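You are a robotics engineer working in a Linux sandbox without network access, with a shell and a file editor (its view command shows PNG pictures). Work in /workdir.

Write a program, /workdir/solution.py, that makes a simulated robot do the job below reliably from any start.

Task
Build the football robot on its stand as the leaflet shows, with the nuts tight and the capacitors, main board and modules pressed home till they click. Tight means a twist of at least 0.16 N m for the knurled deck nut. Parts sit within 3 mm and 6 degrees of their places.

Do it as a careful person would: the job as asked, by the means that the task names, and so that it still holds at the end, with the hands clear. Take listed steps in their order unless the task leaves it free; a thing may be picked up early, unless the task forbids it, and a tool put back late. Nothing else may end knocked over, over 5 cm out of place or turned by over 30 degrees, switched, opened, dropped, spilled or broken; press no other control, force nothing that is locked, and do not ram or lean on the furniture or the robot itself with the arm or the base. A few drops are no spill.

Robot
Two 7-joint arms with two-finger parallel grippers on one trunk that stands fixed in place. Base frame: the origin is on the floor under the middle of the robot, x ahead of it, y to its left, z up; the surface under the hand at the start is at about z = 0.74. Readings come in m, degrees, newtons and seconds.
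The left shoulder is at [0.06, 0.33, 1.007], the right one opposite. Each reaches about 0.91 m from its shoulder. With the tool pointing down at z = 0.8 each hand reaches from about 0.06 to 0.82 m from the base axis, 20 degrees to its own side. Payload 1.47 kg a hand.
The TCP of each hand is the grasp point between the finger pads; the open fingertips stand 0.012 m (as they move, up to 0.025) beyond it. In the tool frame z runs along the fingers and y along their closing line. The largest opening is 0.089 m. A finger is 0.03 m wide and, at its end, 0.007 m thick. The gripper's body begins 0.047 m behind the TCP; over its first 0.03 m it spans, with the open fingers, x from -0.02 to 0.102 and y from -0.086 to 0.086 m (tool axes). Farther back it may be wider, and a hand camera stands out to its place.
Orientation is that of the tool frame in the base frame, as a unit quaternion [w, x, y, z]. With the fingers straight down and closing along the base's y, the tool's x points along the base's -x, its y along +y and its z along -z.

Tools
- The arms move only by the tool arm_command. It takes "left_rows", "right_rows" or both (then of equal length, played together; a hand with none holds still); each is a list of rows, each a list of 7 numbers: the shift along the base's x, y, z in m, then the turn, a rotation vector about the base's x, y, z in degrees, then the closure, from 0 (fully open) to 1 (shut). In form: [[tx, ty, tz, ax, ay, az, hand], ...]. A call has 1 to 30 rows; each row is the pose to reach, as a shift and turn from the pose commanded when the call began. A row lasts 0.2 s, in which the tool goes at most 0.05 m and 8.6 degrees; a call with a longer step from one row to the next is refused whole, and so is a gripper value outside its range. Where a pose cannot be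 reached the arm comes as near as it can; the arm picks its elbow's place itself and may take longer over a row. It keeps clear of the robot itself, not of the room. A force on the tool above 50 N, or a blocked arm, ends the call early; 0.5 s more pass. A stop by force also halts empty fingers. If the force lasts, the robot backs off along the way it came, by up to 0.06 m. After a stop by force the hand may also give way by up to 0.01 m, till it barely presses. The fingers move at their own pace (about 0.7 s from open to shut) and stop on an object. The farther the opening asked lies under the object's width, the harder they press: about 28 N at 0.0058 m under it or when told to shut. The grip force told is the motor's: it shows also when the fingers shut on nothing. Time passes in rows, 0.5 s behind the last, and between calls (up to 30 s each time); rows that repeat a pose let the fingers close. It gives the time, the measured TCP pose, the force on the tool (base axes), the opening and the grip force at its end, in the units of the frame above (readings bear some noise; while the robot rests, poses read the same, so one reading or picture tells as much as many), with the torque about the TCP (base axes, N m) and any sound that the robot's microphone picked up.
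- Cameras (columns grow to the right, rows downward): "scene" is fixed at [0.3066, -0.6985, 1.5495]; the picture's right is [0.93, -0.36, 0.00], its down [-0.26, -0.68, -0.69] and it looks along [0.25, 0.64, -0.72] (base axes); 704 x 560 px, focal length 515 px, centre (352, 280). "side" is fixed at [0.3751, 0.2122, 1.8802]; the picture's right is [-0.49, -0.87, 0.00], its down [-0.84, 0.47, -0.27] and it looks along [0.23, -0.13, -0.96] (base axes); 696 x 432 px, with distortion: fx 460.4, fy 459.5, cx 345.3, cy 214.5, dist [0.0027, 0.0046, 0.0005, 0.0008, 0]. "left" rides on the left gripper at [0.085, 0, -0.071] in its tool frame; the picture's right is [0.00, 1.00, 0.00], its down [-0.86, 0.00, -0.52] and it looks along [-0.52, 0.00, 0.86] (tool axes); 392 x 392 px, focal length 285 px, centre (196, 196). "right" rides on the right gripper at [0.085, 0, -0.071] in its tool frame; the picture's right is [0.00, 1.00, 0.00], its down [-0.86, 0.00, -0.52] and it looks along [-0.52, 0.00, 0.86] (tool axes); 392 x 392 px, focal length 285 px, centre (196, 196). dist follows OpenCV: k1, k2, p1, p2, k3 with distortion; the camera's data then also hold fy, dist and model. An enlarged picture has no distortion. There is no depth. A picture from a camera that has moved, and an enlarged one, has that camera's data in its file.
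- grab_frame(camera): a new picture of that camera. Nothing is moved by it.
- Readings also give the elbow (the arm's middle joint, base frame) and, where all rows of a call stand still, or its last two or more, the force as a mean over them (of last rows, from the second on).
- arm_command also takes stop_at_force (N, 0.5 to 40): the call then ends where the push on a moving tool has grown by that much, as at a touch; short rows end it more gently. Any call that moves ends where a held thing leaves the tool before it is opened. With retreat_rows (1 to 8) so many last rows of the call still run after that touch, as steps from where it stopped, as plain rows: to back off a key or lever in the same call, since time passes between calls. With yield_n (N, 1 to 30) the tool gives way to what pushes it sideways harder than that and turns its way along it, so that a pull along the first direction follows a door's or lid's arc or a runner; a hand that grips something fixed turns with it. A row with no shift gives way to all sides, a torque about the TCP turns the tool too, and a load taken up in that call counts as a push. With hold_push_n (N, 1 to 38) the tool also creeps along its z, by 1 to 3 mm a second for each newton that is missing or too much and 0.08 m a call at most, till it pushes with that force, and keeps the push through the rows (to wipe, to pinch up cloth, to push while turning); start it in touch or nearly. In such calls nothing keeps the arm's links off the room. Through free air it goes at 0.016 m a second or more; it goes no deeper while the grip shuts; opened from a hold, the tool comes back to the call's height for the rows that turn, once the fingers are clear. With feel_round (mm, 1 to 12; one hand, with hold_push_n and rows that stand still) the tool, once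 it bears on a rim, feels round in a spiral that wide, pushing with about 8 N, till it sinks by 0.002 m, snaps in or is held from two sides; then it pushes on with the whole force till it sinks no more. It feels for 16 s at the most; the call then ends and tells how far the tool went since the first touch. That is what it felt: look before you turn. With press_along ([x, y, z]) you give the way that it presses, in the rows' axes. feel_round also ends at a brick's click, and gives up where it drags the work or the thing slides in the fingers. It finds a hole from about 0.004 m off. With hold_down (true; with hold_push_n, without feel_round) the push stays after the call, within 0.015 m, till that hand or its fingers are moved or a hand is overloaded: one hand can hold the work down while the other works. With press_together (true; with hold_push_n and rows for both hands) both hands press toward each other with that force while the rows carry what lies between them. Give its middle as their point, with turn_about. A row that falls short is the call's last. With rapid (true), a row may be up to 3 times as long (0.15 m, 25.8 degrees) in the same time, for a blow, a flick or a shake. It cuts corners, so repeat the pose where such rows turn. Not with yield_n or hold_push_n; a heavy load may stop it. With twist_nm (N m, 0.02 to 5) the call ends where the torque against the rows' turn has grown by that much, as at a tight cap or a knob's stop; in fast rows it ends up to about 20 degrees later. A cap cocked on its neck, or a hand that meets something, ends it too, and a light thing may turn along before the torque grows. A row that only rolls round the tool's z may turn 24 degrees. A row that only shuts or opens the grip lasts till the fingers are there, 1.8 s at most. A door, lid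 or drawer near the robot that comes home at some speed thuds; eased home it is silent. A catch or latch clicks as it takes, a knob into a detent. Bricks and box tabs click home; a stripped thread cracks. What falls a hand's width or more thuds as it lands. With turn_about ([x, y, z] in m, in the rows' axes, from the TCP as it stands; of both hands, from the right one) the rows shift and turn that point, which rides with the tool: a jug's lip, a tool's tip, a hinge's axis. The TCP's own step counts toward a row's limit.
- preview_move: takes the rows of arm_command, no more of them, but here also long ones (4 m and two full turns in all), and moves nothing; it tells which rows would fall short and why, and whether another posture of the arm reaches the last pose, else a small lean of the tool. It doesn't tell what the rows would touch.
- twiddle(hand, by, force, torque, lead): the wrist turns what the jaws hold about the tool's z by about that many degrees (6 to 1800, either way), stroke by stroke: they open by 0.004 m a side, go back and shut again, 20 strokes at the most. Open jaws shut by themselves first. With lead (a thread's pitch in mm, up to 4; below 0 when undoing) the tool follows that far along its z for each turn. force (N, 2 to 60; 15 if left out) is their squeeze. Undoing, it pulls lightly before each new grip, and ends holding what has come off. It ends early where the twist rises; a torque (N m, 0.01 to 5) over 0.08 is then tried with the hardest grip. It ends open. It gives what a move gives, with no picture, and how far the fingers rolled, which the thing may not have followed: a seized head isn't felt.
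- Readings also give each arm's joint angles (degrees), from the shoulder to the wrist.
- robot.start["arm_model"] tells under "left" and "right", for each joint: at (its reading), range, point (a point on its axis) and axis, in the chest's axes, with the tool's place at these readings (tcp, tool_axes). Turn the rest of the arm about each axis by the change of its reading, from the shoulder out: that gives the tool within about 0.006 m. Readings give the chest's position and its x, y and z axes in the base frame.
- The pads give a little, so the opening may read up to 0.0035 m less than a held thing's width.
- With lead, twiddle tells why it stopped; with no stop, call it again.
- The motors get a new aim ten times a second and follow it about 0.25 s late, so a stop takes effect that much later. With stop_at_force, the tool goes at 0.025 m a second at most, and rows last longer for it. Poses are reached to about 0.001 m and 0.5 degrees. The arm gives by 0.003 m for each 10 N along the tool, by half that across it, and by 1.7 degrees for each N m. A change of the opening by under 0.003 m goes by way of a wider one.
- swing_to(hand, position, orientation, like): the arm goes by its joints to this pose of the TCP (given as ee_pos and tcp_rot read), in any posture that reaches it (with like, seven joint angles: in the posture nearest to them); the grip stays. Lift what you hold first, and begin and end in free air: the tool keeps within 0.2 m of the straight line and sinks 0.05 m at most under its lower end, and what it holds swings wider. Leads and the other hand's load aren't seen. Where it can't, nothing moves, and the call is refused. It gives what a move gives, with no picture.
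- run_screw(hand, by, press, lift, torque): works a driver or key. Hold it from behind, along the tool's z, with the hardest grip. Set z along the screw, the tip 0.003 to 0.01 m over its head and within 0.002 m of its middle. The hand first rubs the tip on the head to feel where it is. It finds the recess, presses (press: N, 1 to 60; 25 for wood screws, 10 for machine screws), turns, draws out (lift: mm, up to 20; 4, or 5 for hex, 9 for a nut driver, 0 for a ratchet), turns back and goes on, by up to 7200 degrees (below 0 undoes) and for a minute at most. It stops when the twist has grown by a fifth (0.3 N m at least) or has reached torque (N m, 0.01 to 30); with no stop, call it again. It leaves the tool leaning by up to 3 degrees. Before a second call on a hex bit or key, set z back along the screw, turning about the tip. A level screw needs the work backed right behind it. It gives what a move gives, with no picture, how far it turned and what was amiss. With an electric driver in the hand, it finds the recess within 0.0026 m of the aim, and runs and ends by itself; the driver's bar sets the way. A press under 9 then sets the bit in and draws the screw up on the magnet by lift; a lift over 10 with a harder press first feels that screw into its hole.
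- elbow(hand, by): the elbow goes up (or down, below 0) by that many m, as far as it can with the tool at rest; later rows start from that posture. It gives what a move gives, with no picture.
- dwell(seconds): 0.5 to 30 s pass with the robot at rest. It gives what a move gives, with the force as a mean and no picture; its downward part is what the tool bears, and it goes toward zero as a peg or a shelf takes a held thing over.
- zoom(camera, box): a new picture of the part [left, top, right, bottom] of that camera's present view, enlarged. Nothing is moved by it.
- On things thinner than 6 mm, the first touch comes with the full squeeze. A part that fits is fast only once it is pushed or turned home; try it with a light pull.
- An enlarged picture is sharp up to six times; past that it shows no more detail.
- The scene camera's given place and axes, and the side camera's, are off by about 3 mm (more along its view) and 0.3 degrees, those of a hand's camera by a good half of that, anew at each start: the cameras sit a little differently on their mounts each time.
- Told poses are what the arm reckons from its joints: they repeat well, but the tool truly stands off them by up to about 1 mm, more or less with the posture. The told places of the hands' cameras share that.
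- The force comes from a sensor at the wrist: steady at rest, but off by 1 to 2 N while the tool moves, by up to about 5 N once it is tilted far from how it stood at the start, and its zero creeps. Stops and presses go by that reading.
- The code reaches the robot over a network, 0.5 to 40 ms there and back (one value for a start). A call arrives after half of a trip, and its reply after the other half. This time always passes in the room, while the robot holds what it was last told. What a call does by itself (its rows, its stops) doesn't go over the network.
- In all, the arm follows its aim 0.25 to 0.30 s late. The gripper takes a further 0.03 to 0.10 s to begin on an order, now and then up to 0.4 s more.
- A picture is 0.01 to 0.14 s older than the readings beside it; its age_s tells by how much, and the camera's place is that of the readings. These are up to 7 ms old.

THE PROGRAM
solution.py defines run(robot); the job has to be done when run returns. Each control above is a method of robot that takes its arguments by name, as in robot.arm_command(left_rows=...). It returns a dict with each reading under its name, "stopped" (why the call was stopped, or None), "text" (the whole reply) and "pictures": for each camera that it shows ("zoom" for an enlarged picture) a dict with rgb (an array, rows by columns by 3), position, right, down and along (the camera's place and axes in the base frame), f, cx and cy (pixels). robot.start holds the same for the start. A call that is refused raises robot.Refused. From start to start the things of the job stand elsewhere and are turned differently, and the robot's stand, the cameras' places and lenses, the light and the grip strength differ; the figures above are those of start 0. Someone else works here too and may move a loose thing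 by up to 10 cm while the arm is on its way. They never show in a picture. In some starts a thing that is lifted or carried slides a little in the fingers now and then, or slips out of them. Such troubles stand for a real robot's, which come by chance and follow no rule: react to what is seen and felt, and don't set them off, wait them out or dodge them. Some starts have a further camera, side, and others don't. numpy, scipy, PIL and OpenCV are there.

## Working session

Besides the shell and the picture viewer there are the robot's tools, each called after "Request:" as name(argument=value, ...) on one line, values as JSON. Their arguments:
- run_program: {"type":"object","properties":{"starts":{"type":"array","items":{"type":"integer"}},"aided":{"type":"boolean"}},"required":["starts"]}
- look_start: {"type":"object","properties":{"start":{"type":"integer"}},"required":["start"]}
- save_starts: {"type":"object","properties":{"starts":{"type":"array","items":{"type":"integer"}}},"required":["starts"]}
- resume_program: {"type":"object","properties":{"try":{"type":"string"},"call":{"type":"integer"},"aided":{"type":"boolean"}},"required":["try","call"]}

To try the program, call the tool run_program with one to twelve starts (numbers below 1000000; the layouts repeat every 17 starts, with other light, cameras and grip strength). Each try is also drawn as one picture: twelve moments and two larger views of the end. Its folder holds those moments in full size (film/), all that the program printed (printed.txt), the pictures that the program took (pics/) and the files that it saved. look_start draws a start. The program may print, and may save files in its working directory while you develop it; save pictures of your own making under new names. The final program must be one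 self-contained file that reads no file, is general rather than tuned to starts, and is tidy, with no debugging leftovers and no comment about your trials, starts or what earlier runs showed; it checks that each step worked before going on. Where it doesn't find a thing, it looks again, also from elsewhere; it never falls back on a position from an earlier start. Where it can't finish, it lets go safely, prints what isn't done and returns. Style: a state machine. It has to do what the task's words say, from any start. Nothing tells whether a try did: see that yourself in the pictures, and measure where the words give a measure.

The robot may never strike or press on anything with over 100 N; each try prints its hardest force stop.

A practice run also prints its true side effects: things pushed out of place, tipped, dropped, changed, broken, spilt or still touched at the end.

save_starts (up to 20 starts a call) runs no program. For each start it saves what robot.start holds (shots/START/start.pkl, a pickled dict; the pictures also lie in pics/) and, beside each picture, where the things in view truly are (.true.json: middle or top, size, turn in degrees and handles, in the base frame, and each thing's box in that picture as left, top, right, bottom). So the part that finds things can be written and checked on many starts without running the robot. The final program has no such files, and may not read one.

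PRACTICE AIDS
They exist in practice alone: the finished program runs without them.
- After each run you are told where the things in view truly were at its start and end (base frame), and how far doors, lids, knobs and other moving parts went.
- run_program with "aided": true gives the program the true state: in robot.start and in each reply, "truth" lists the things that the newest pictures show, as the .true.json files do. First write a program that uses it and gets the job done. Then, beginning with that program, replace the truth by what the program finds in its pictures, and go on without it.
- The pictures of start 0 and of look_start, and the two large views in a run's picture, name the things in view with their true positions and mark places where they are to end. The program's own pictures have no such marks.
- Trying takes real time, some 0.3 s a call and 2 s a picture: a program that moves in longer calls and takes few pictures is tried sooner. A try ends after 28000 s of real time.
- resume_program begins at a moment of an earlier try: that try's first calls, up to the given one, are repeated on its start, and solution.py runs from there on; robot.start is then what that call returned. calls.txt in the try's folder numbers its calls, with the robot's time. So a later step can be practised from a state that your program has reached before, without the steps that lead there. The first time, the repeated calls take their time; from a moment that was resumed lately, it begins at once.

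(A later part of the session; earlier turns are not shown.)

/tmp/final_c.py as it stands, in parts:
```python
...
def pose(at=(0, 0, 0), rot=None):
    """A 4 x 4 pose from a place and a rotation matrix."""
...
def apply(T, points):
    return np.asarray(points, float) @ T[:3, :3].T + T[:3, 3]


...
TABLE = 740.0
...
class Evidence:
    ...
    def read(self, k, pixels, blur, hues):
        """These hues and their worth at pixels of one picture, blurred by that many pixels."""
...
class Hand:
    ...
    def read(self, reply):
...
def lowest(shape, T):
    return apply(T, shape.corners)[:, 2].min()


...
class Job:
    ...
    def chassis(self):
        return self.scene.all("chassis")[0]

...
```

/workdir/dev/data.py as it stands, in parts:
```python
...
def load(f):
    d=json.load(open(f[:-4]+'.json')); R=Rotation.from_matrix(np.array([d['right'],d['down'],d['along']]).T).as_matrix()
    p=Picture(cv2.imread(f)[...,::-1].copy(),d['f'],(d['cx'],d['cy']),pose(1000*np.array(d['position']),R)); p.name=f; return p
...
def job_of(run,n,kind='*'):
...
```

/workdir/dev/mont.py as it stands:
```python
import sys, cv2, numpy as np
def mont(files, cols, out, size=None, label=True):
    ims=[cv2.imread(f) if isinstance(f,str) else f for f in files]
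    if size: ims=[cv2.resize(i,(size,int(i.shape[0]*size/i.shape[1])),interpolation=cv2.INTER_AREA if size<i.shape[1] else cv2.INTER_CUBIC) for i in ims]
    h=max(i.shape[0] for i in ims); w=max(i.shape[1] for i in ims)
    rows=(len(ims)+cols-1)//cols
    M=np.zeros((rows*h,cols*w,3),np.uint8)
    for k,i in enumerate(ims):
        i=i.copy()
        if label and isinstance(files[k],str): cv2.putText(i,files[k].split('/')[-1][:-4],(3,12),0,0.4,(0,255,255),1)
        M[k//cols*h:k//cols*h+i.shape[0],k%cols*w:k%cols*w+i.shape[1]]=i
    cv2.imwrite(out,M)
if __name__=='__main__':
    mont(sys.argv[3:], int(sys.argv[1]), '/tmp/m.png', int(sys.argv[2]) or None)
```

Request:
run_program(starts=[69,70,71,72,73,75,83,84])

```text
start 69: the program ran to its end; ended at 2123 s after 996 calls; force stops 0; side effects: none; picture: runs/036_start69/film.png
truly, at the start (base frame, m): drive unit middle [0.311, 0.337, 0.759], turned -121.0 degrees; drive unit middle [0.344, 0.287, 0.759], turned 81.0 degrees; drive unit middle [0.318, -0.1, 0.759], turned -152.0 degrees; drive unit middle [0.311, 0.071, 0.759], turned -122.0 degrees; kicker solenoid middle [0.441, -0.409, 0.754], turned 27.0 degrees; dribbler head middle [0.479, -0.296, 0.767], turned -107.0 degrees; spacer sleeve middle [0.588, -0.258, 0.778], turned -77.0 degrees; spacer sleeve middle [0.6, -0.312, 0.778], turned -77.0 degrees; spacer sleeve middle [0.612, -0.365, 0.778], turned -77.0 degrees; deck plate middle [0.594, 0.121, 0.747], turned -136.0 degrees; battery pack middle [0.749, -0.459, 0.757], turned 16.0 degrees; kicker capacitor middle [0.342, -0.17, 0.765], turned 176.0 degrees; kicker capacitor middle [0.688, -0.579, 0.765], turned 49.0 degrees; knurled deck nut middle [0.694,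 -0.224, 0.747], turned 83.0 degrees; knurled deck nut middle [0.75, -0.401, 0.747], turned -133.0 degrees; knurled deck nut middle [0.368, -0.499, 0.747], turned 43.0 degrees
truly, at the end (base frame, m): drive unit middle [0.503, -0.043, 0.792], turned 120.0 degrees; drive unit middle [0.501, -0.157, 0.792], turned -122.0 degrees; drive unit middle [0.583, -0.148, 0.792], turned -45.0 degrees; drive unit middle [0.584, -0.056, 0.792], turned 43.0 degrees; kicker solenoid middle [0.508, -0.1, 0.782], turned -91.0 degrees; spacer sleeve middle [0.544, -0.177, 0.797], turned -147.0 degrees; spacer sleeve middle [0.547, -0.025, 0.797], turned -142.0 degrees; deck plate middle [0.545, -0.102, 0.833], turned -91.0 degrees; battery pack middle [0.605, -0.103, 0.823], turned -91.0 degrees; kicker capacitor middle [0.537, -0.135, 0.793], turned -144.0 degrees; kicker capacitor middle [0.538, -0.067, 0.793], turned 126.0 degrees; knurled deck nut middle [0.561, -0.101, 0.836], turned 119.0 degrees; knurled deck nut middle [0.545, -0.177, 0.836], turned -120.0 degrees; knurled deck nut middle [0.547, -0.025, 0.836], turned 70.0 degrees; main board middle [0.508, -0.101, 0.844], turned -91.0 degrees; radio module middle [0.509, -0.068, 0.852], turned 89.0 degrees

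start 70: the program ran to its end; ended at 1652 s after 581 calls; force stops 0; side effects: st drive on the floor; picture: runs/036_start70/film.png
truly, at the start (base frame, m): drive unit middle [0.398, 0.517, 0.763], turned 121.0 degrees; drive unit middle [0.437, 0.041, 0.763], turned 147.0 degrees; drive unit middle [0.432, 0.399, 0.766], turned -178.0 degrees; drive unit middle [0.417, 0.185, 0.759], turned -49.0 degrees; kicker solenoid middle [0.47, -0.131, 0.754], turned 117.0 degrees; dribbler head middle [0.439, -0.421, 0.767], turned -71.0 degrees; spacer sleeve middle [0.643, -0.135, 0.778], turned -91.0 degrees; spacer sleeve middle [0.642, -0.19, 0.778], turned -91.0 degrees; spacer sleeve middle [0.641, -0.245, 0.778], turned -91.0 degrees; deck plate middle [0.619, 0.255, 0.747], turned -99.0 degrees; battery pack middle [0.816, -0.232, 0.795], turned -68.0 degrees; kicker capacitor middle [0.562, -0.103, 0.765], turned -70.0 degrees; kicker capacitor middle [0.489, -0.424, 0.765], turned 163.0 degrees; knurled deck nut middle [0.566, -0.464, 0.747], turned 30.0 degrees; knurled deck nut middle [0.715, -0.364, 0.747], turned 5.0 degrees; knurled deck nut middle [0.577, -0.297, 0.747], turned -165.0 degrees
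truly, at the end (base frame, m): drive unit middle [0.281, 0.202, 0.019], turned 63.0 degrees; drive unit middle [0.633, 0.003, 0.792], turned -44.0 degrees; drive unit middle [0.634, 0.096, 0.792], turned 44.0 degrees; drive unit middle [0.552, -0.007, 0.792], turned -121.0 degrees; kicker solenoid middle [0.558, 0.05, 0.782], turned -90.0 degrees; dribbler head middle [0.526, 0.05, 0.795], turned 90.0 degrees; spacer sleeve middle [0.643, -0.135, 0.778], turned -91.0 degrees; spacer sleeve middle [0.642, -0.19, 0.778], turned -91.0 degrees; spacer sleeve middle [0.641, -0.245, 0.778], turned -91.0 degrees; deck plate middle [0.619, 0.255, 0.747], turned -99.0 degrees; battery pack middle [0.816, -0.232, 0.795], turned -68.0 degrees; kicker capacitor middle [0.562, -0.103, 0.765], turned -70.0 degrees; kicker capacitor middle [0.489, -0.424, 0.765], turned 163.0 degrees; knurled deck nut middle [0.566, -0.464, 0.747], turned 30.0 degrees; knurled deck nut middle [0.715, -0.364, 0.747], turned 5.0 degrees; knurled deck nut middle [0.577, -0.297, 0.747], turned -165.0 degrees
stage: stopped in row 28 (left hand): the held thing left the tool; the commanded pose is now the measured one
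stage: stopped in row 30 (left hand): the held thing left the tool; the commanded pose is now the measured one
not done: fit the drive
not done: press the capacitor home
not done: press the capacitor home
not done: fit the sleeve
not done: fit the sleeve
not done: fit the sleeve
not done: fit the deck
not done: screw the nut tight
not done: screw the nut tight
not done: screw the nut tight
not done: press the board home
not done: press the gyro home
not done: press the radio home
not done: fit the battery

start 71: the program ran to its end; ended at 1935 s after 944 calls; force stops 0; side effects: none; picture: runs/036_start71/film.png
truly, at the start (base frame, m): drive unit middle [0.337, 0.266, 0.759], turned -91.0 degrees; drive unit middle [0.539, 0.473, 0.759], turned 102.0 degrees; drive unit middle [0.315, 0.49, 0.759], turned -167.0 degrees; drive unit middle [0.398, 0.027, 0.759], turned 8.0 degrees; kicker solenoid middle [0.425, -0.24, 0.754], turned -133.0 degrees; dribbler head middle [0.447, -0.548, 0.767], turned -123.0 degrees; spacer sleeve middle [0.64, -0.23, 0.778], turned -90.0 degrees; spacer sleeve middle [0.64, -0.285, 0.778], turned -90.0 degrees; spacer sleeve middle [0.64, -0.34, 0.778], turned -90.0 degrees; deck plate middle [0.605, 0.153, 0.747], turned 89.0 degrees; battery pack middle [0.557, -0.466, 0.795], turned 30.0 degrees; kicker capacitor middle [0.403, -0.162, 0.765], turned 87.0 degrees; kicker capacitor middle [0.461, -0.436, 0.765], turned -81.0 degrees; knurled deck nut middle [0.506, -0.336, 0.747], turned -13.0 degrees; knurled deck nut middle [0.666, -0.001, 0.747], turned -56.0 degrees; knurled deck nut middle [0.665, -0.097, 0.747], turned 103.0 degrees
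truly, at the end (base frame, m): drive unit middle [0.582, -0.003, 0.792], turned 44.0 degrees; drive unit middle [0.5, -0.106, 0.792], turned -121.0 degrees; drive unit middle [0.5, 0.007, 0.792], turned 122.0 degrees; drive unit middle [0.583, -0.095, 0.792], turned -44.0 degrees; kicker solenoid middle [0.507, -0.049, 0.782], turned -90.0 degrees; dribbler head middle [0.475, -0.049, 0.795], turned -90.0 degrees; spacer sleeve middle [0.56, -0.049, 0.797], turned 128.0 degrees; spacer sleeve middle [0.544, -0.125, 0.797], turned -84.0 degrees; spacer sleeve middle [0.544, 0.027, 0.797], turned -44.0 degrees; deck plate middle [0.542, -0.049, 0.833], turned -90.0 degrees; battery pack middle [0.603, -0.049, 0.823], turned -90.0 degrees; kicker capacitor middle [0.536, -0.083, 0.793], turned 42.0 degrees; kicker capacitor middle [0.536, -0.015, 0.793], turned -103.0 degrees; knurled deck nut middle [0.545, 0.027, 0.836], turned 21.0 degrees; knurled deck nut middle [0.544, -0.125, 0.836], turned -133.0 degrees; knurled deck nut middle [0.559, -0.049, 0.836], turned -178.0 degrees

start 72: the program ran to its end; ended at 2074 s after 994 calls; force stops 0; side effects: none; picture: runs/036_start72/film.png
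truly, at the start (base frame, m): drive unit middle [0.578, 0.446, 0.759], turned 3.0 degrees; drive unit middle [0.382, 0.342, 0.759], turned 96.0 degrees; drive unit middle [0.452, -0.006, 0.77], turned 136.0 degrees; drive unit middle [0.551, 0.211, 0.759], turned -80.0 degrees; kicker solenoid middle [0.485, -0.214, 0.754], turned 121.0 degrees; dribbler head middle [0.472, -0.311, 0.767], turned -20.0 degrees; spacer sleeve middle [0.698, -0.218, 0.778], turned -90.0 degrees; spacer sleeve middle [0.698, -0.273, 0.778], turned -90.0 degrees; spacer sleeve middle [0.697, -0.328, 0.778], turned -90.0 degrees; deck plate middle [0.71, 0.209, 0.747], turned 75.0 degrees; battery pack middle [0.609, -0.349, 0.795], turned -60.0 degrees; kicker capacitor middle [0.388, -0.308, 0.765], turned -76.0 degrees; kicker capacitor middle [0.436, -0.509, 0.765], turned 47.0 degrees; knurled deck nut middle [0.376, -0.14, 0.747], turned 134.0 degrees; knurled deck nut middle [0.639, -0.223, 0.747], turned -12.0 degrees; knurled deck nut middle [0.826, -0.449, 0.747], turned 71.0 degrees
truly, at the end (base frame, m): drive unit middle [0.554, 0.009, 0.792], turned 118.0 degrees; drive unit middle [0.549, -0.105, 0.792], turned -124.0 degrees; drive unit middle [0.631, -0.099, 0.792], turned -47.0 degrees; drive unit middle [0.636, -0.006, 0.792], turned 42.0 degrees; kicker solenoid middle [0.559, -0.049, 0.782], turned -92.0 degrees; dribbler head middle [0.526, -0.047, 0.795], turned 88.0 degrees; spacer sleeve middle [0.611, -0.051, 0.797], turned -114.0 degrees; spacer sleeve middle [0.593, -0.127, 0.797], turned -68.0 degrees; spacer sleeve middle [0.6, 0.025, 0.797], turned 9.0 degrees; deck plate middle [0.595, -0.051, 0.833], turned -92.0 degrees; battery pack middle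 [0.654, -0.054, 0.823], turned -93.0 degrees; kicker capacitor middle [0.586, -0.084, 0.793], turned -131.0 degrees; kicker capacitor middle [0.589, -0.016, 0.793], turned 144.0 degrees; knurled deck nut middle [0.592, -0.126, 0.836], turned -48.0 degrees; knurled deck nut middle [0.611, -0.051, 0.836], turned -42.0 degrees; knurled deck nut middle [0.599, 0.026, 0.836], turned -161.0 degrees
align: stopped in row 13 (right hand): the held thing left the tool; the commanded pose is now the measured one

start 73: the program ran to its end; ended at 2235 s after 1009 calls; force stops 0; side effects: none; picture: runs/036_start73/film.png
truly, at the start (base frame, m): drive unit middle [0.462, 0.369, 0.759], turned -96.0 degrees; drive unit middle [0.362, 0.21, 0.759], turned -62.0 degrees; drive unit middle [0.398, 0.151, 0.776], turned -180.0 degrees; drive unit middle [0.342, 0.039, 0.763], turned 150.0 degrees; kicker solenoid middle [0.365, -0.115, 0.754], turned -82.0 degrees; dribbler head middle [0.373, -0.524, 0.767], turned 60.0 degrees; spacer sleeve middle [0.605, -0.26, 0.778], turned -87.0 degrees; spacer sleeve middle [0.608, -0.315, 0.778], turned -87.0 degrees; spacer sleeve middle [0.61, -0.37, 0.778], turned -87.0 degrees; deck plate middle [0.626, 0.153, 0.747], turned -91.0 degrees; battery pack middle [0.622, -0.583, 0.795], turned -6.0 degrees; kicker capacitor middle [0.449, -0.433, 0.765], turned -130.0 degrees; kicker capacitor middle [0.414, -0.34, 0.765], turned 178.0 degrees; knurled deck nut middle [0.492, -0.483, 0.747], turned -20.0 degrees; knurled deck nut middle [0.522, -0.302, 0.747], turned 142.0 degrees; knurled deck nut middle [0.428, -0.389, 0.747], turned -91.0 degrees
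truly, at the end (base frame, m): drive unit middle [0.5, -0.156, 0.792], turned -122.0 degrees; drive unit middle [0.503, -0.042, 0.792], turned 120.0 degrees; drive unit middle [0.583, -0.147, 0.792], turned -46.0 degrees; drive unit middle [0.585, -0.055, 0.792], turned 43.0 degrees; kicker solenoid middle [0.509, -0.099, 0.782], turned -91.0 degrees; dribbler head middle [0.476, -0.098, 0.795], turned 89.0 degrees; spacer sleeve middle [0.561, -0.1, 0.797], turned -146.0 degrees; spacer sleeve middle [0.544, -0.176, 0.797], turned -162.0 degrees; spacer sleeve middle [0.548, -0.024, 0.797], turned -171.0 degrees; deck plate middle [0.545, -0.1, 0.833], turned -91.0 degrees; battery pack middle [0.604, -0.101, 0.823], turned -91.0 degrees; kicker capacitor middle [0.539, -0.066, 0.793], turned -86.0 degrees; kicker capacitor middle [0.537, -0.134, 0.793], turned -129.0 degrees; knurled deck nut middle [0.548, -0.024, 0.836], turned -85.0 degrees; knurled deck nut middle [0.561, -0.101, 0.836], turned 95.0 degrees; knurled deck nut middle [0.544, -0.176, 0.836], turned -90.0 degrees
pick: the fingers met something on their way to the drive
stage: stopped in row 12 (left hand): the held thing left the tool; the commanded pose is now the measured one

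start 75: the program ran to its end; ended at 2384 s after 1072 calls; force stops 0; side effects: none; picture: runs/036_start75/film.png
truly, at the start (base frame, m): drive unit middle [0.36, 0.263, 0.759], turned 151.0 degrees; drive unit middle [0.44, 0.353, 0.765], turned -177.0 degrees; drive unit middle [0.475, 0.299, 0.776], turned -173.0 degrees; drive unit middle [0.56, -0.177, 0.759], turned -21.0 degrees; kicker solenoid middle [0.54, -0.268, 0.754], turned 22.0 degrees; dribbler head middle [0.44, 0.013, 0.767], turned 41.0 degrees; spacer sleeve middle [0.675, -0.137, 0.778], turned -100.0 degrees; spacer sleeve middle [0.666, -0.191, 0.778], turned -100.0 degrees; spacer sleeve middle [0.656, -0.245, 0.778], turned -100.0 degrees; deck plate middle [0.629, 0.235, 0.747], turned -86.0 degrees; battery pack middle [0.682, -0.499, 0.795], turned -164.0 degrees; kicker capacitor middle [0.845, -0.225, 0.765], turned 101.0 degrees; kicker capacitor middle [0.496, -0.374, 0.765], turned -174.0 degrees; knurled deck nut middle [0.434, -0.206, 0.747], turned 81.0 degrees; knurled deck nut middle [0.4, -0.071, 0.747], turned -153.0 degrees; knurled deck nut middle [0.432, -0.409, 0.747], turned -24.0 degrees
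truly, at the end (base frame, m): drive unit middle [0.55, -0.057, 0.792], turned -122.0 degrees; drive unit middle [0.551, 0.058, 0.792], turned 121.0 degrees; drive unit middle [0.633, -0.047, 0.792], turned -44.0 degrees; drive unit middle [0.634, 0.046, 0.792], turned 44.0 degrees; kicker solenoid middle [0.558, 0.001, 0.782], turned -91.0 degrees; dribbler head middle [0.525, 0.001, 0.795], turned -91.0 degrees; spacer sleeve middle [0.61, 0.001, 0.797], turned -111.0 degrees; spacer sleeve middle [0.594, -0.075, 0.797], turned -67.0 degrees; spacer sleeve middle [0.596, 0.076, 0.797], turned -87.0 degrees; deck plate middle [0.594, 0.001, 0.833], turned -91.0 degrees; battery pack middle [0.653, 0.0, 0.823], turned -91.0 degrees; kicker capacitor middle [0.587, -0.034, 0.793], turned -18.0 degrees; kicker capacitor middle [0.587, 0.034, 0.793], turned 39.0 degrees; knurled deck nut middle [0.594, -0.076, 0.836], turned 35.0 degrees; knurled deck nut middle [0.61, 0.0, 0.836], turned 79.0 degrees; knurled deck nut middle [0.596, 0.076, 0.836], turned 88.0 degrees
pick: the fingers closed to 0 mm on the solenoid
stage: stopped in row 9 (left hand): the held thing left the tool; the commanded pose is now the measured one
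pick: the nut has slipped out

start 83: the program ran to its end; ended at 2206 s after 1000 calls; force stops 0; side effects: none; picture: runs/036_start83/film.png
truly, at the start (base frame, m): drive unit middle [0.377, 0.287, 0.766], turned -180.0 degrees; drive unit middle [0.588, 0.328, 0.768], turned 103.0 degrees; drive unit middle [0.397, 0.151, 0.776], turned 180.0 degrees; drive unit middle [0.403, -0.085, 0.759], turned -35.0 degrees; kicker solenoid middle [0.52, -0.308, 0.754], turned 164.0 degrees; dribbler head middle [0.449, -0.302, 0.767], turned 61.0 degrees; spacer sleeve middle [0.622, -0.308, 0.778], turned -90.0 degrees; spacer sleeve middle [0.622, -0.363, 0.778], turned -90.0 degrees; spacer sleeve middle [0.622, -0.418, 0.778], turned -90.0 degrees; deck plate middle [0.605, 0.12, 0.747], turned 97.0 degrees; battery pack middle [0.531, -0.497, 0.795], turned 3.0 degrees; kicker capacitor middle [0.666, -0.117, 0.765], turned -176.0 degrees; kicker capacitor middle [0.356, -0.483, 0.765], turned 62.0 degrees; knurled deck nut middle [0.37, -0.319, 0.747], turned 100.0 degrees; knurled deck nut middle [0.372, -0.403, 0.747], turned -149.0 degrees; knurled deck nut middle [0.72, -0.333, 0.747], turned 158.0 degrees
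truly, at the end (base frame, m): drive unit middle [0.499, -0.155, 0.792], turned -123.0 degrees; drive unit middle [0.504, -0.042, 0.792], turned 119.0 degrees; drive unit middle [0.582, -0.148, 0.792], turned -46.0 degrees; drive unit middle [0.586, -0.055, 0.792], turned 42.0 degrees; kicker solenoid middle [0.508, -0.098, 0.782], turned -92.0 degrees; dribbler head middle [0.476, -0.097, 0.795], turned 88.0 degrees; spacer sleeve middle [0.561, -0.101, 0.797], turned 126.0 degrees; spacer sleeve middle [0.543, -0.175, 0.797], turned -171.0 degrees; spacer sleeve middle [0.549, -0.024, 0.797], turned -58.0 degrees; deck plate middle [0.545, -0.099, 0.833], turned -92.0 degrees; battery pack middle [0.604, -0.102, 0.823], turned -92.0 degrees; kicker capacitor middle [0.536, -0.134, 0.793], turned 144.0 degrees; kicker capacitor middle [0.539, -0.066, 0.793], turned 155.0 degrees; knurled deck nut middle [0.542, -0.176, 0.836], turned -28.0 degrees; knurled deck nut middle [0.549, -0.024, 0.836], turned 114.0 degrees; knurled deck nut middle [0.56, -0.101, 0.836], turned 11.0 degrees
stage: stopped in row 25 (left hand): the held thing left the tool; the commanded pose is now the measured one
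pick: the fingers closed to 0 mm on the nut

start 84: the program ran to its end; ended at 2166 s after 1007 calls; force stops 0; side effects: none; picture: runs/036_start84/film.png
truly, at the start (base frame, m): drive unit middle [0.446, 0.332, 0.759], turned -82.0 degrees; drive unit middle [0.497, 0.496, 0.763], turned 66.0 degrees; drive unit middle [0.565, 0.564, 0.759], turned 2.0 degrees; drive unit middle [0.476, 0.065, 0.759], turned 82.0 degrees; kicker solenoid middle [0.608, -0.476, 0.754], turned -59.0 degrees; dribbler head middle [0.596, -0.154, 0.767], turned -120.0 degrees; spacer sleeve middle [0.742, -0.17, 0.778], turned -89.0 degrees; spacer sleeve middle [0.743, -0.225, 0.778], turned -89.0 degrees; spacer sleeve middle [0.743, -0.28, 0.778], turned -89.0 degrees; deck plate middle [0.701, 0.301, 0.747], turned -27.0 degrees; battery pack middle [0.66, -0.224, 0.795], turned -87.0 degrees; kicker capacitor middle [0.431, -0.118, 0.765], turned -10.0 degrees; kicker capacitor middle [0.476, -0.175, 0.765], turned 136.0 degrees; knurled deck nut middle [0.656, -0.284, 0.747], turned -45.0 degrees; knurled deck nut middle [0.482, -0.307, 0.747], turned -9.0 degrees; knurled deck nut middle [0.78, -0.1, 0.747], turned -99.0 degrees
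truly, at the end (base frame, m): drive unit middle [0.684, 0.046, 0.792], turned 44.0 degrees; drive unit middle [0.602, -0.056, 0.792], turned -121.0 degrees; drive unit middle [0.602, 0.057, 0.792], turned 120.0 degrees; drive unit middle [0.684, -0.046, 0.792], turned -44.0 degrees; kicker solenoid middle [0.608, 0.001, 0.782], turned -90.0 degrees; dribbler head middle [0.576, 0.0, 0.795], turned -91.0 degrees; spacer sleeve middle [0.661, 0.001, 0.797], turned -82.0 degrees; spacer sleeve middle [0.646, -0.076, 0.797], turned -66.0 degrees; spacer sleeve middle [0.647, 0.077, 0.797], turned -64.0 degrees; deck plate middle [0.644, 0.0, 0.833], turned -90.0 degrees; battery pack middle [0.704, 0.0, 0.823], turned -91.0 degrees; kicker capacitor middle [0.638, 0.034, 0.793], turned 96.0 degrees; kicker capacitor middle [0.637, -0.034, 0.793], turned 96.0 degrees; knurled deck nut middle [0.645, -0.076, 0.836], turned 159.0 degrees; knurled deck nut middle [0.646, 0.076, 0.836], turned 65.0 degrees; knurled deck nut middle [0.661, 0.0, 0.836], turned 101.0 degrees
pick: the fingers closed to 0 mm on the nut
```

```bash
cd /workdir; cat dev/pl.py; grep -n -i -E "left the tool|thud" runs/036_start70/calls.txt | cut -c1-260 | head; sed -n 1,6p runs/036_start70/calls.txt | cut -c1-250; ls runs/036_start70 runs/036_start70/film
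```

```text
"""usage: pl.py RUN t0 t1 -> list pictures of a plain run; montage in /tmp/m.png"""
import sys,glob,json,os,numpy as np,cv2
sys.path.insert(0,'/workdir/dev'); from mont import mont
def pics(run):
    d=f'/workdir/runs/{run}/'
    calls=[l.split() for l in open(d+'calls.txt')]
    z=[c for c in calls if c[3] in('zoom','grab_frame')]
    f=sorted((x for x in glob.glob(d+'pics/*.png') if not os.path.basename(x).startswith('000')),key=lambda x:int(os.path.basename(x).split('_')[0]))
    return [(int(a[0]),float(a[1]),b,json.load(open(b[:-3]+'json'))) for a,b in zip(z,f)]
if __name__=='__main__':
    run,t0,t1=sys.argv[1],float(sys.argv[2]),float(sys.argv[3]); size=int(sys.argv[4]) if len(sys.argv)>4 else 190; every=int(sys.argv[5]) if len(sys.argv)>5 else 1
    ims=[]
    for n,t,f,j in [p for p in pics(run) if t0<=p[1]<=t1][::every]:
        im=cv2.resize(cv2.imread(f),(size,size),interpolation=cv2.INTER_AREA)
        p,a=np.array(j['position'])*1000,np.array(j['along']); 
        cv2.putText(im,f'{n} {t:.0f}s',(2,11),0,0.4,(0,255,255),1); cv2.putText(im,f'{p[0]:.0f},{p[1]:.0f},{p[2]:.0f}',(2,size-4),0,0.38,(255,0,0),1); ims.append(im)
    mont(ims,1520//size,'/tmp/m.png'); print(len(ims))
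1 0.8 s arm_command
2 0.8 s grab_frame
3 1.8 s arm_command
4 1.8 s grab_frame
5 8.6 s arm_command
6 9.6 s arm_command
runs/036_start70:
calls.txt
film
film.png
pics
printed.txt
solution.py

runs/036_start70/film:
00_0s.png
01_45s.png
02_123s.png
03_159s.png
04_235s.png
05_350s.png
06_502s.png
07_695s.png
08_1024s.png
09_1221s.png
10_1455s.png
11_1652s.png
```

View /workdir/runs/036_start70/film.png

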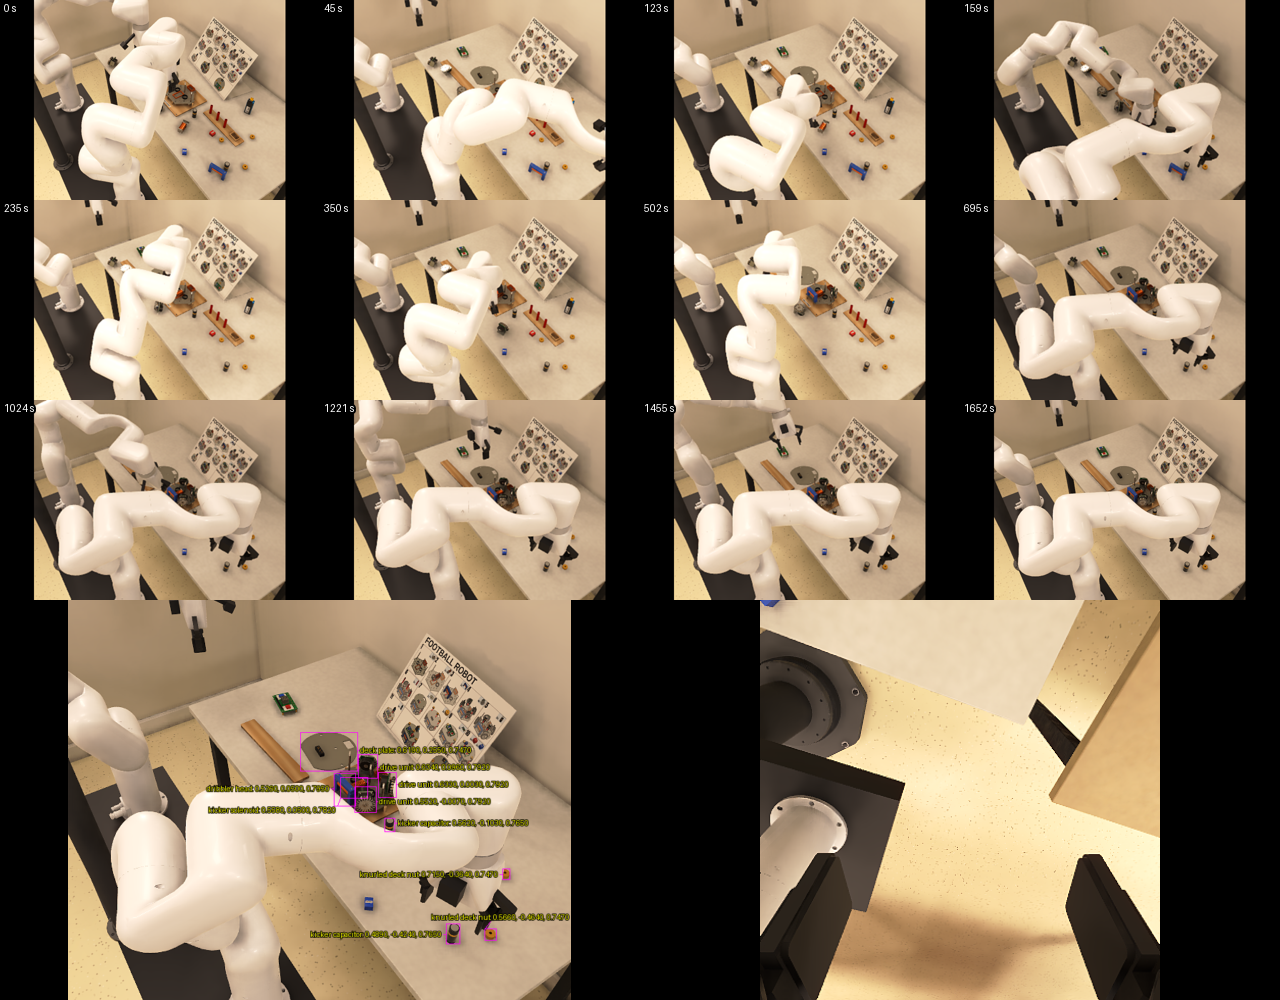

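```bash
cd /workdir; python dev/pl.py 036_start70 640 1130 150
```

```text
76
```

View /tmp/m.png

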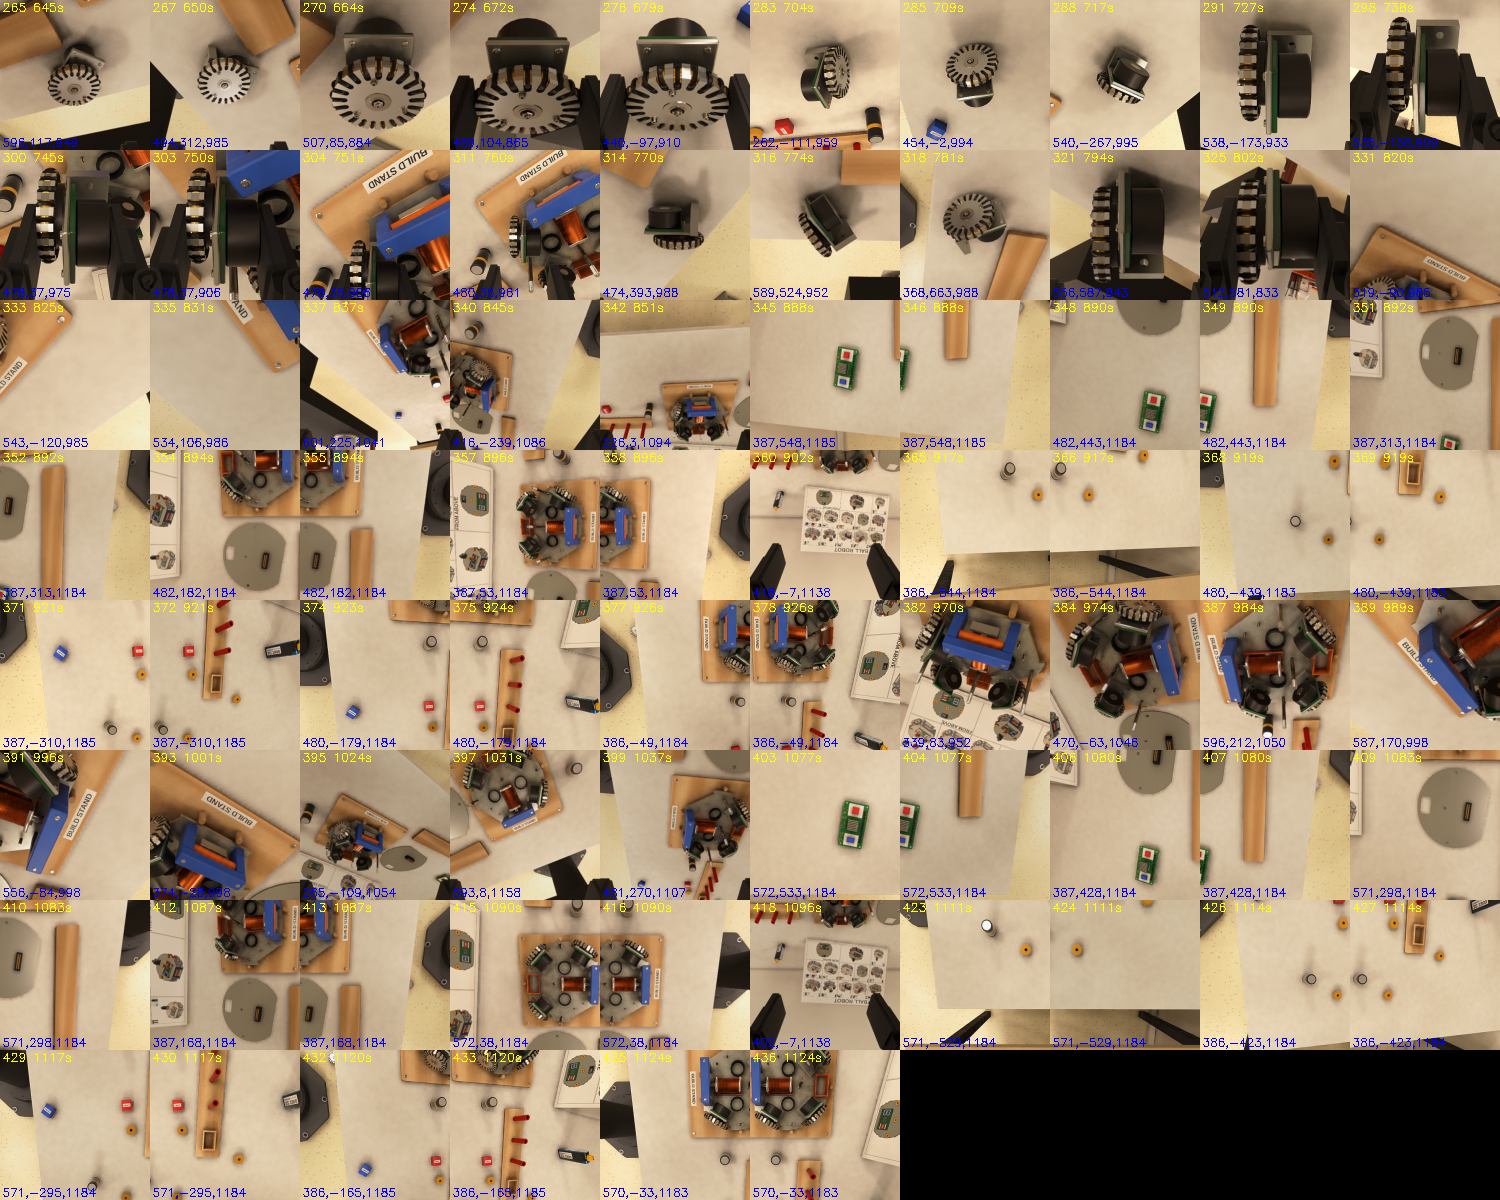

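```bash
cd /workdir; cat > /tmp/tdrop.py <<'EOF'
exec(open('/workdir/dev/data.py').read())
import re
cross=collections.Counter(); tot=collections.Counter()
for rd in sorted(glob.glob('/workdir/runs/03[35]_start*')+glob.glob('/workdir/runs/02[56]_start*')):
    run=os.path.basename(rd)
    fs=sorted(glob.glob(rd+'/state_*.pkl'),key=os.path.getmtime); S=[pickle.load(open(f,'rb')) for f in fs]
    S.sort(key=lambda d:d['n'])
    for k,d in enumerate(S):
        if d['state']=='STAGE' and run<'04' and run>'03':
            ch=[t for t in d['things'] if t[0]=='chassis'][0][1][:3,3]; t=d['things'][d['thing']]; g=d['way'][3][:3,3]
            c=(t[1][1,3]-ch[1])*(g[1]-ch[1])<0 and abs(t[1][1,3]-ch[1])>60; tot[t[0]]+=1; cross[t[0]]+=c
        if d['state']=='RECOVER' and d['held'] is not None and 'left the tool' in str(d['last']['stopped']):
            job,_=job_of(run,d['n'],'RECOVER'); sh=job.thing.kind.shape; T=job.hand.pose@job.held; p=apply(T,sh.middle); ch=job.chassis.pose[:3,3]
            nxt=next((e for e in S[k:] if e['state']=='PLAN' and e['n']>d['n']),None)
            if nxt:
                t=nxt['things'][nxt['thing']]; q=apply(t[1],sh.middle)
                print(run,d['n'],job.thing.kind.name,'final' if job.way.final else 'stage','rel',(p-ch)[:2].round(),'h %.0f'%(lowest(sh,T)-TABLE),'moved',(q-p)[:2].round(),'z %.0f'%q[2])
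print(dict(tot),dict(cross))
EOF
python /tmp/tdrop.py
```

```text
025_start29 299 drive stage rel [-116.  563.] h 36 moved [ 9. -2.] z 759
025_start32 661 nut final rel [ 183. -230.] h 34 moved [ 3. -1.] z 747
025_start32 934 radio final rel [-130. -116.] h 136 moved [-45. -64.] z 750
025_start34 630 nut final rel [-141.  -99.] h 42 moved [-0.  2.] z 747
025_start34 1029 nut final rel [14. 78.] h 156 moved [-2.  6.] z 847
025_start34 1064 nut final rel [11. 74.] h 124 moved [1. 2.] z 846
025_start34 1097 nut final rel [14. 75.] h 141 moved [-2.  8.] z 847
025_start42 66 solenoid final rel [ -27. -513.] h 45 moved [14. -1.] z 754
025_start42 88 solenoid final rel [ -11. -471.] h 128 moved [  0. -13.] z 755
026_start48 153 drive final rel [-120.  254.] h 44 moved [ 3. -4.] z 777
026_start48 352 drive final rel [-12. 549.] h 46 moved [12. 11.] z 769
026_start50 178 drive stage rel [-189.  331.] h 32 moved [-1.  6.] z 759
026_start50 944 gyro final rel [-29. -37.] h 137 moved [-10. -87.] z 749
026_start50 976 gyro final rel [-29. -40.] h 137 moved [-10. -77.] z 749
033_start53 104 dribbler final rel [ -85. -129.] h 97 moved [-10. -86.] z 769
033_start53 170 drive stage rel [-134. -166.] h 46 moved [-17.  47.] z 760
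033_start53 421 capacitor final rel [ -3. -55.] h 119 moved [-10. -73.] z 757
033_start54 636 nut final rel [ 90. -55.] h 121 moved [ 45. -84.] z 747
033_start58 63 solenoid final rel [-28. -24.] h 121 moved [ 6. 22.] z 789
033_start58 668 nut final rel [ -48. -127.] h 118 moved [-44. -38.] z 749
033_start58 798 nut final rel [ -74. -205.] h 81 moved [ -42. -135.] z 749
033_start65 373 capacitor final rel [ 186. -407.] h 32 moved [1. 0.] z 766
033_start65 522 deck final rel [ 48. 148.] h 119 moved [-17.  41.] z 752
033_start65 763 nut final rel [-203.  118.] h 32 moved [ 1. -1.] z 747
033_start67 261 drive final rel [-16. 137.] h 119 moved [-38.  31.] z 760
033_start67 557 deck final rel [ 48. 198.] h 119 moved [11. 70.] z 748
033_start67 637 nut final rel [-87.   2.] h 116 moved [-46.  -2.] z 749
035_start68 521 nut final rel [ -42. -146.] h 45 moved [10.  4.] z 747
035_start68 853 board final rel [ 21. 289.] h 80 moved [ 21. 110.] z 755
035_start68 887 board final rel [ 42. 400.] h 45 moved [ 6. -0.] z 755
035_start76 368 capacitor final rel [ 166. -222.] h 85 moved [ 74. -47.] z 766
035_start80 875 gyro final rel [ -81. -257.] h 80 moved [-24.  22.] z 749
{'drive': 71, 'battery': 2, 'capacitor': 9, 'nut': 11, 'dribbler': 1, 'solenoid': 1, 'gyro': 3, 'sleeve': 2, 'radio': 1} {'drive': np.int64(14), 'battery': np.int64(0), 'capacitor': np.int64(0), 'nut': np.int64(1), 'dribbler': np.int64(0), 'solenoid': np.int64(0), 'gyro': np.int64(0), 'sleeve': np.int64(0), 'radio': np.int64(0)}
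```

```bash
cd /workdir; cmp solution.py /tmp/final_c.py && echo same; wc -l solution.py; ls runs | tail -20; cat dev/pl.py; ls runs/036_start69* | head -30
```

```text
same
2155 solution.py
033_start65
033_start67
034_start55
034_start58
035_start68
035_start74
035_start76
035_start77
035_start78
035_start79
035_start80
035_start81
036_start69
036_start70
036_start71
036_start72
036_start73
036_start75
036_start83
036_start84
"""usage: pl.py RUN t0 t1 -> list pictures of a plain run; montage in /tmp/m.png"""
import sys,glob,json,os,numpy as np,cv2
sys.path.insert(0,'/workdir/dev'); from mont import mont
def pics(run):
    d=f'/workdir/runs/{run}/'
    calls=[l.split() for l in open(d+'calls.txt')]
    z=[c for c in calls if c[3] in('zoom','grab_frame')]
    f=sorted((x for x in glob.glob(d+'pics/*.png') if not os.path.basename(x).startswith('000')),key=lambda x:int(os.path.basename(x).split('_')[0]))
    return [(int(a[0]),float(a[1]),b,json.load(open(b[:-3]+'json'))) for a,b in zip(z,f)]
if __name__=='__main__':
    run,t0,t1=sys.argv[1],float(sys.argv[2]),float(sys.argv[3]); size=int(sys.argv[4]) if len(sys.argv)>4 else 190; every=int(sys.argv[5]) if len(sys.argv)>5 else 1
    ims=[]
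    for n,t,f,j in [p for p in pics(run) if t0<=p[1]<=t1][::every]:
        im=cv2.resize(cv2.imread(f),(size,size),interpolation=cv2.INTER_AREA)
        p,a=np.array(j['position'])*1000,np.array(j['along']); 
        cv2.putText(im,f'{n} {t:.0f}s',(2,11),0,0.4,(0,255,255),1); cv2.putText(im,f'{p[0]:.0f},{p[1]:.0f},{p[2]:.0f}',(2,size-4),0,0.38,(255,0,0),1); ims.append(im)
    mont(ims,1520//size,'/tmp/m.png'); print(len(ims))
calls.txt
film
film.png
pics
printed.txt
solution.py
```

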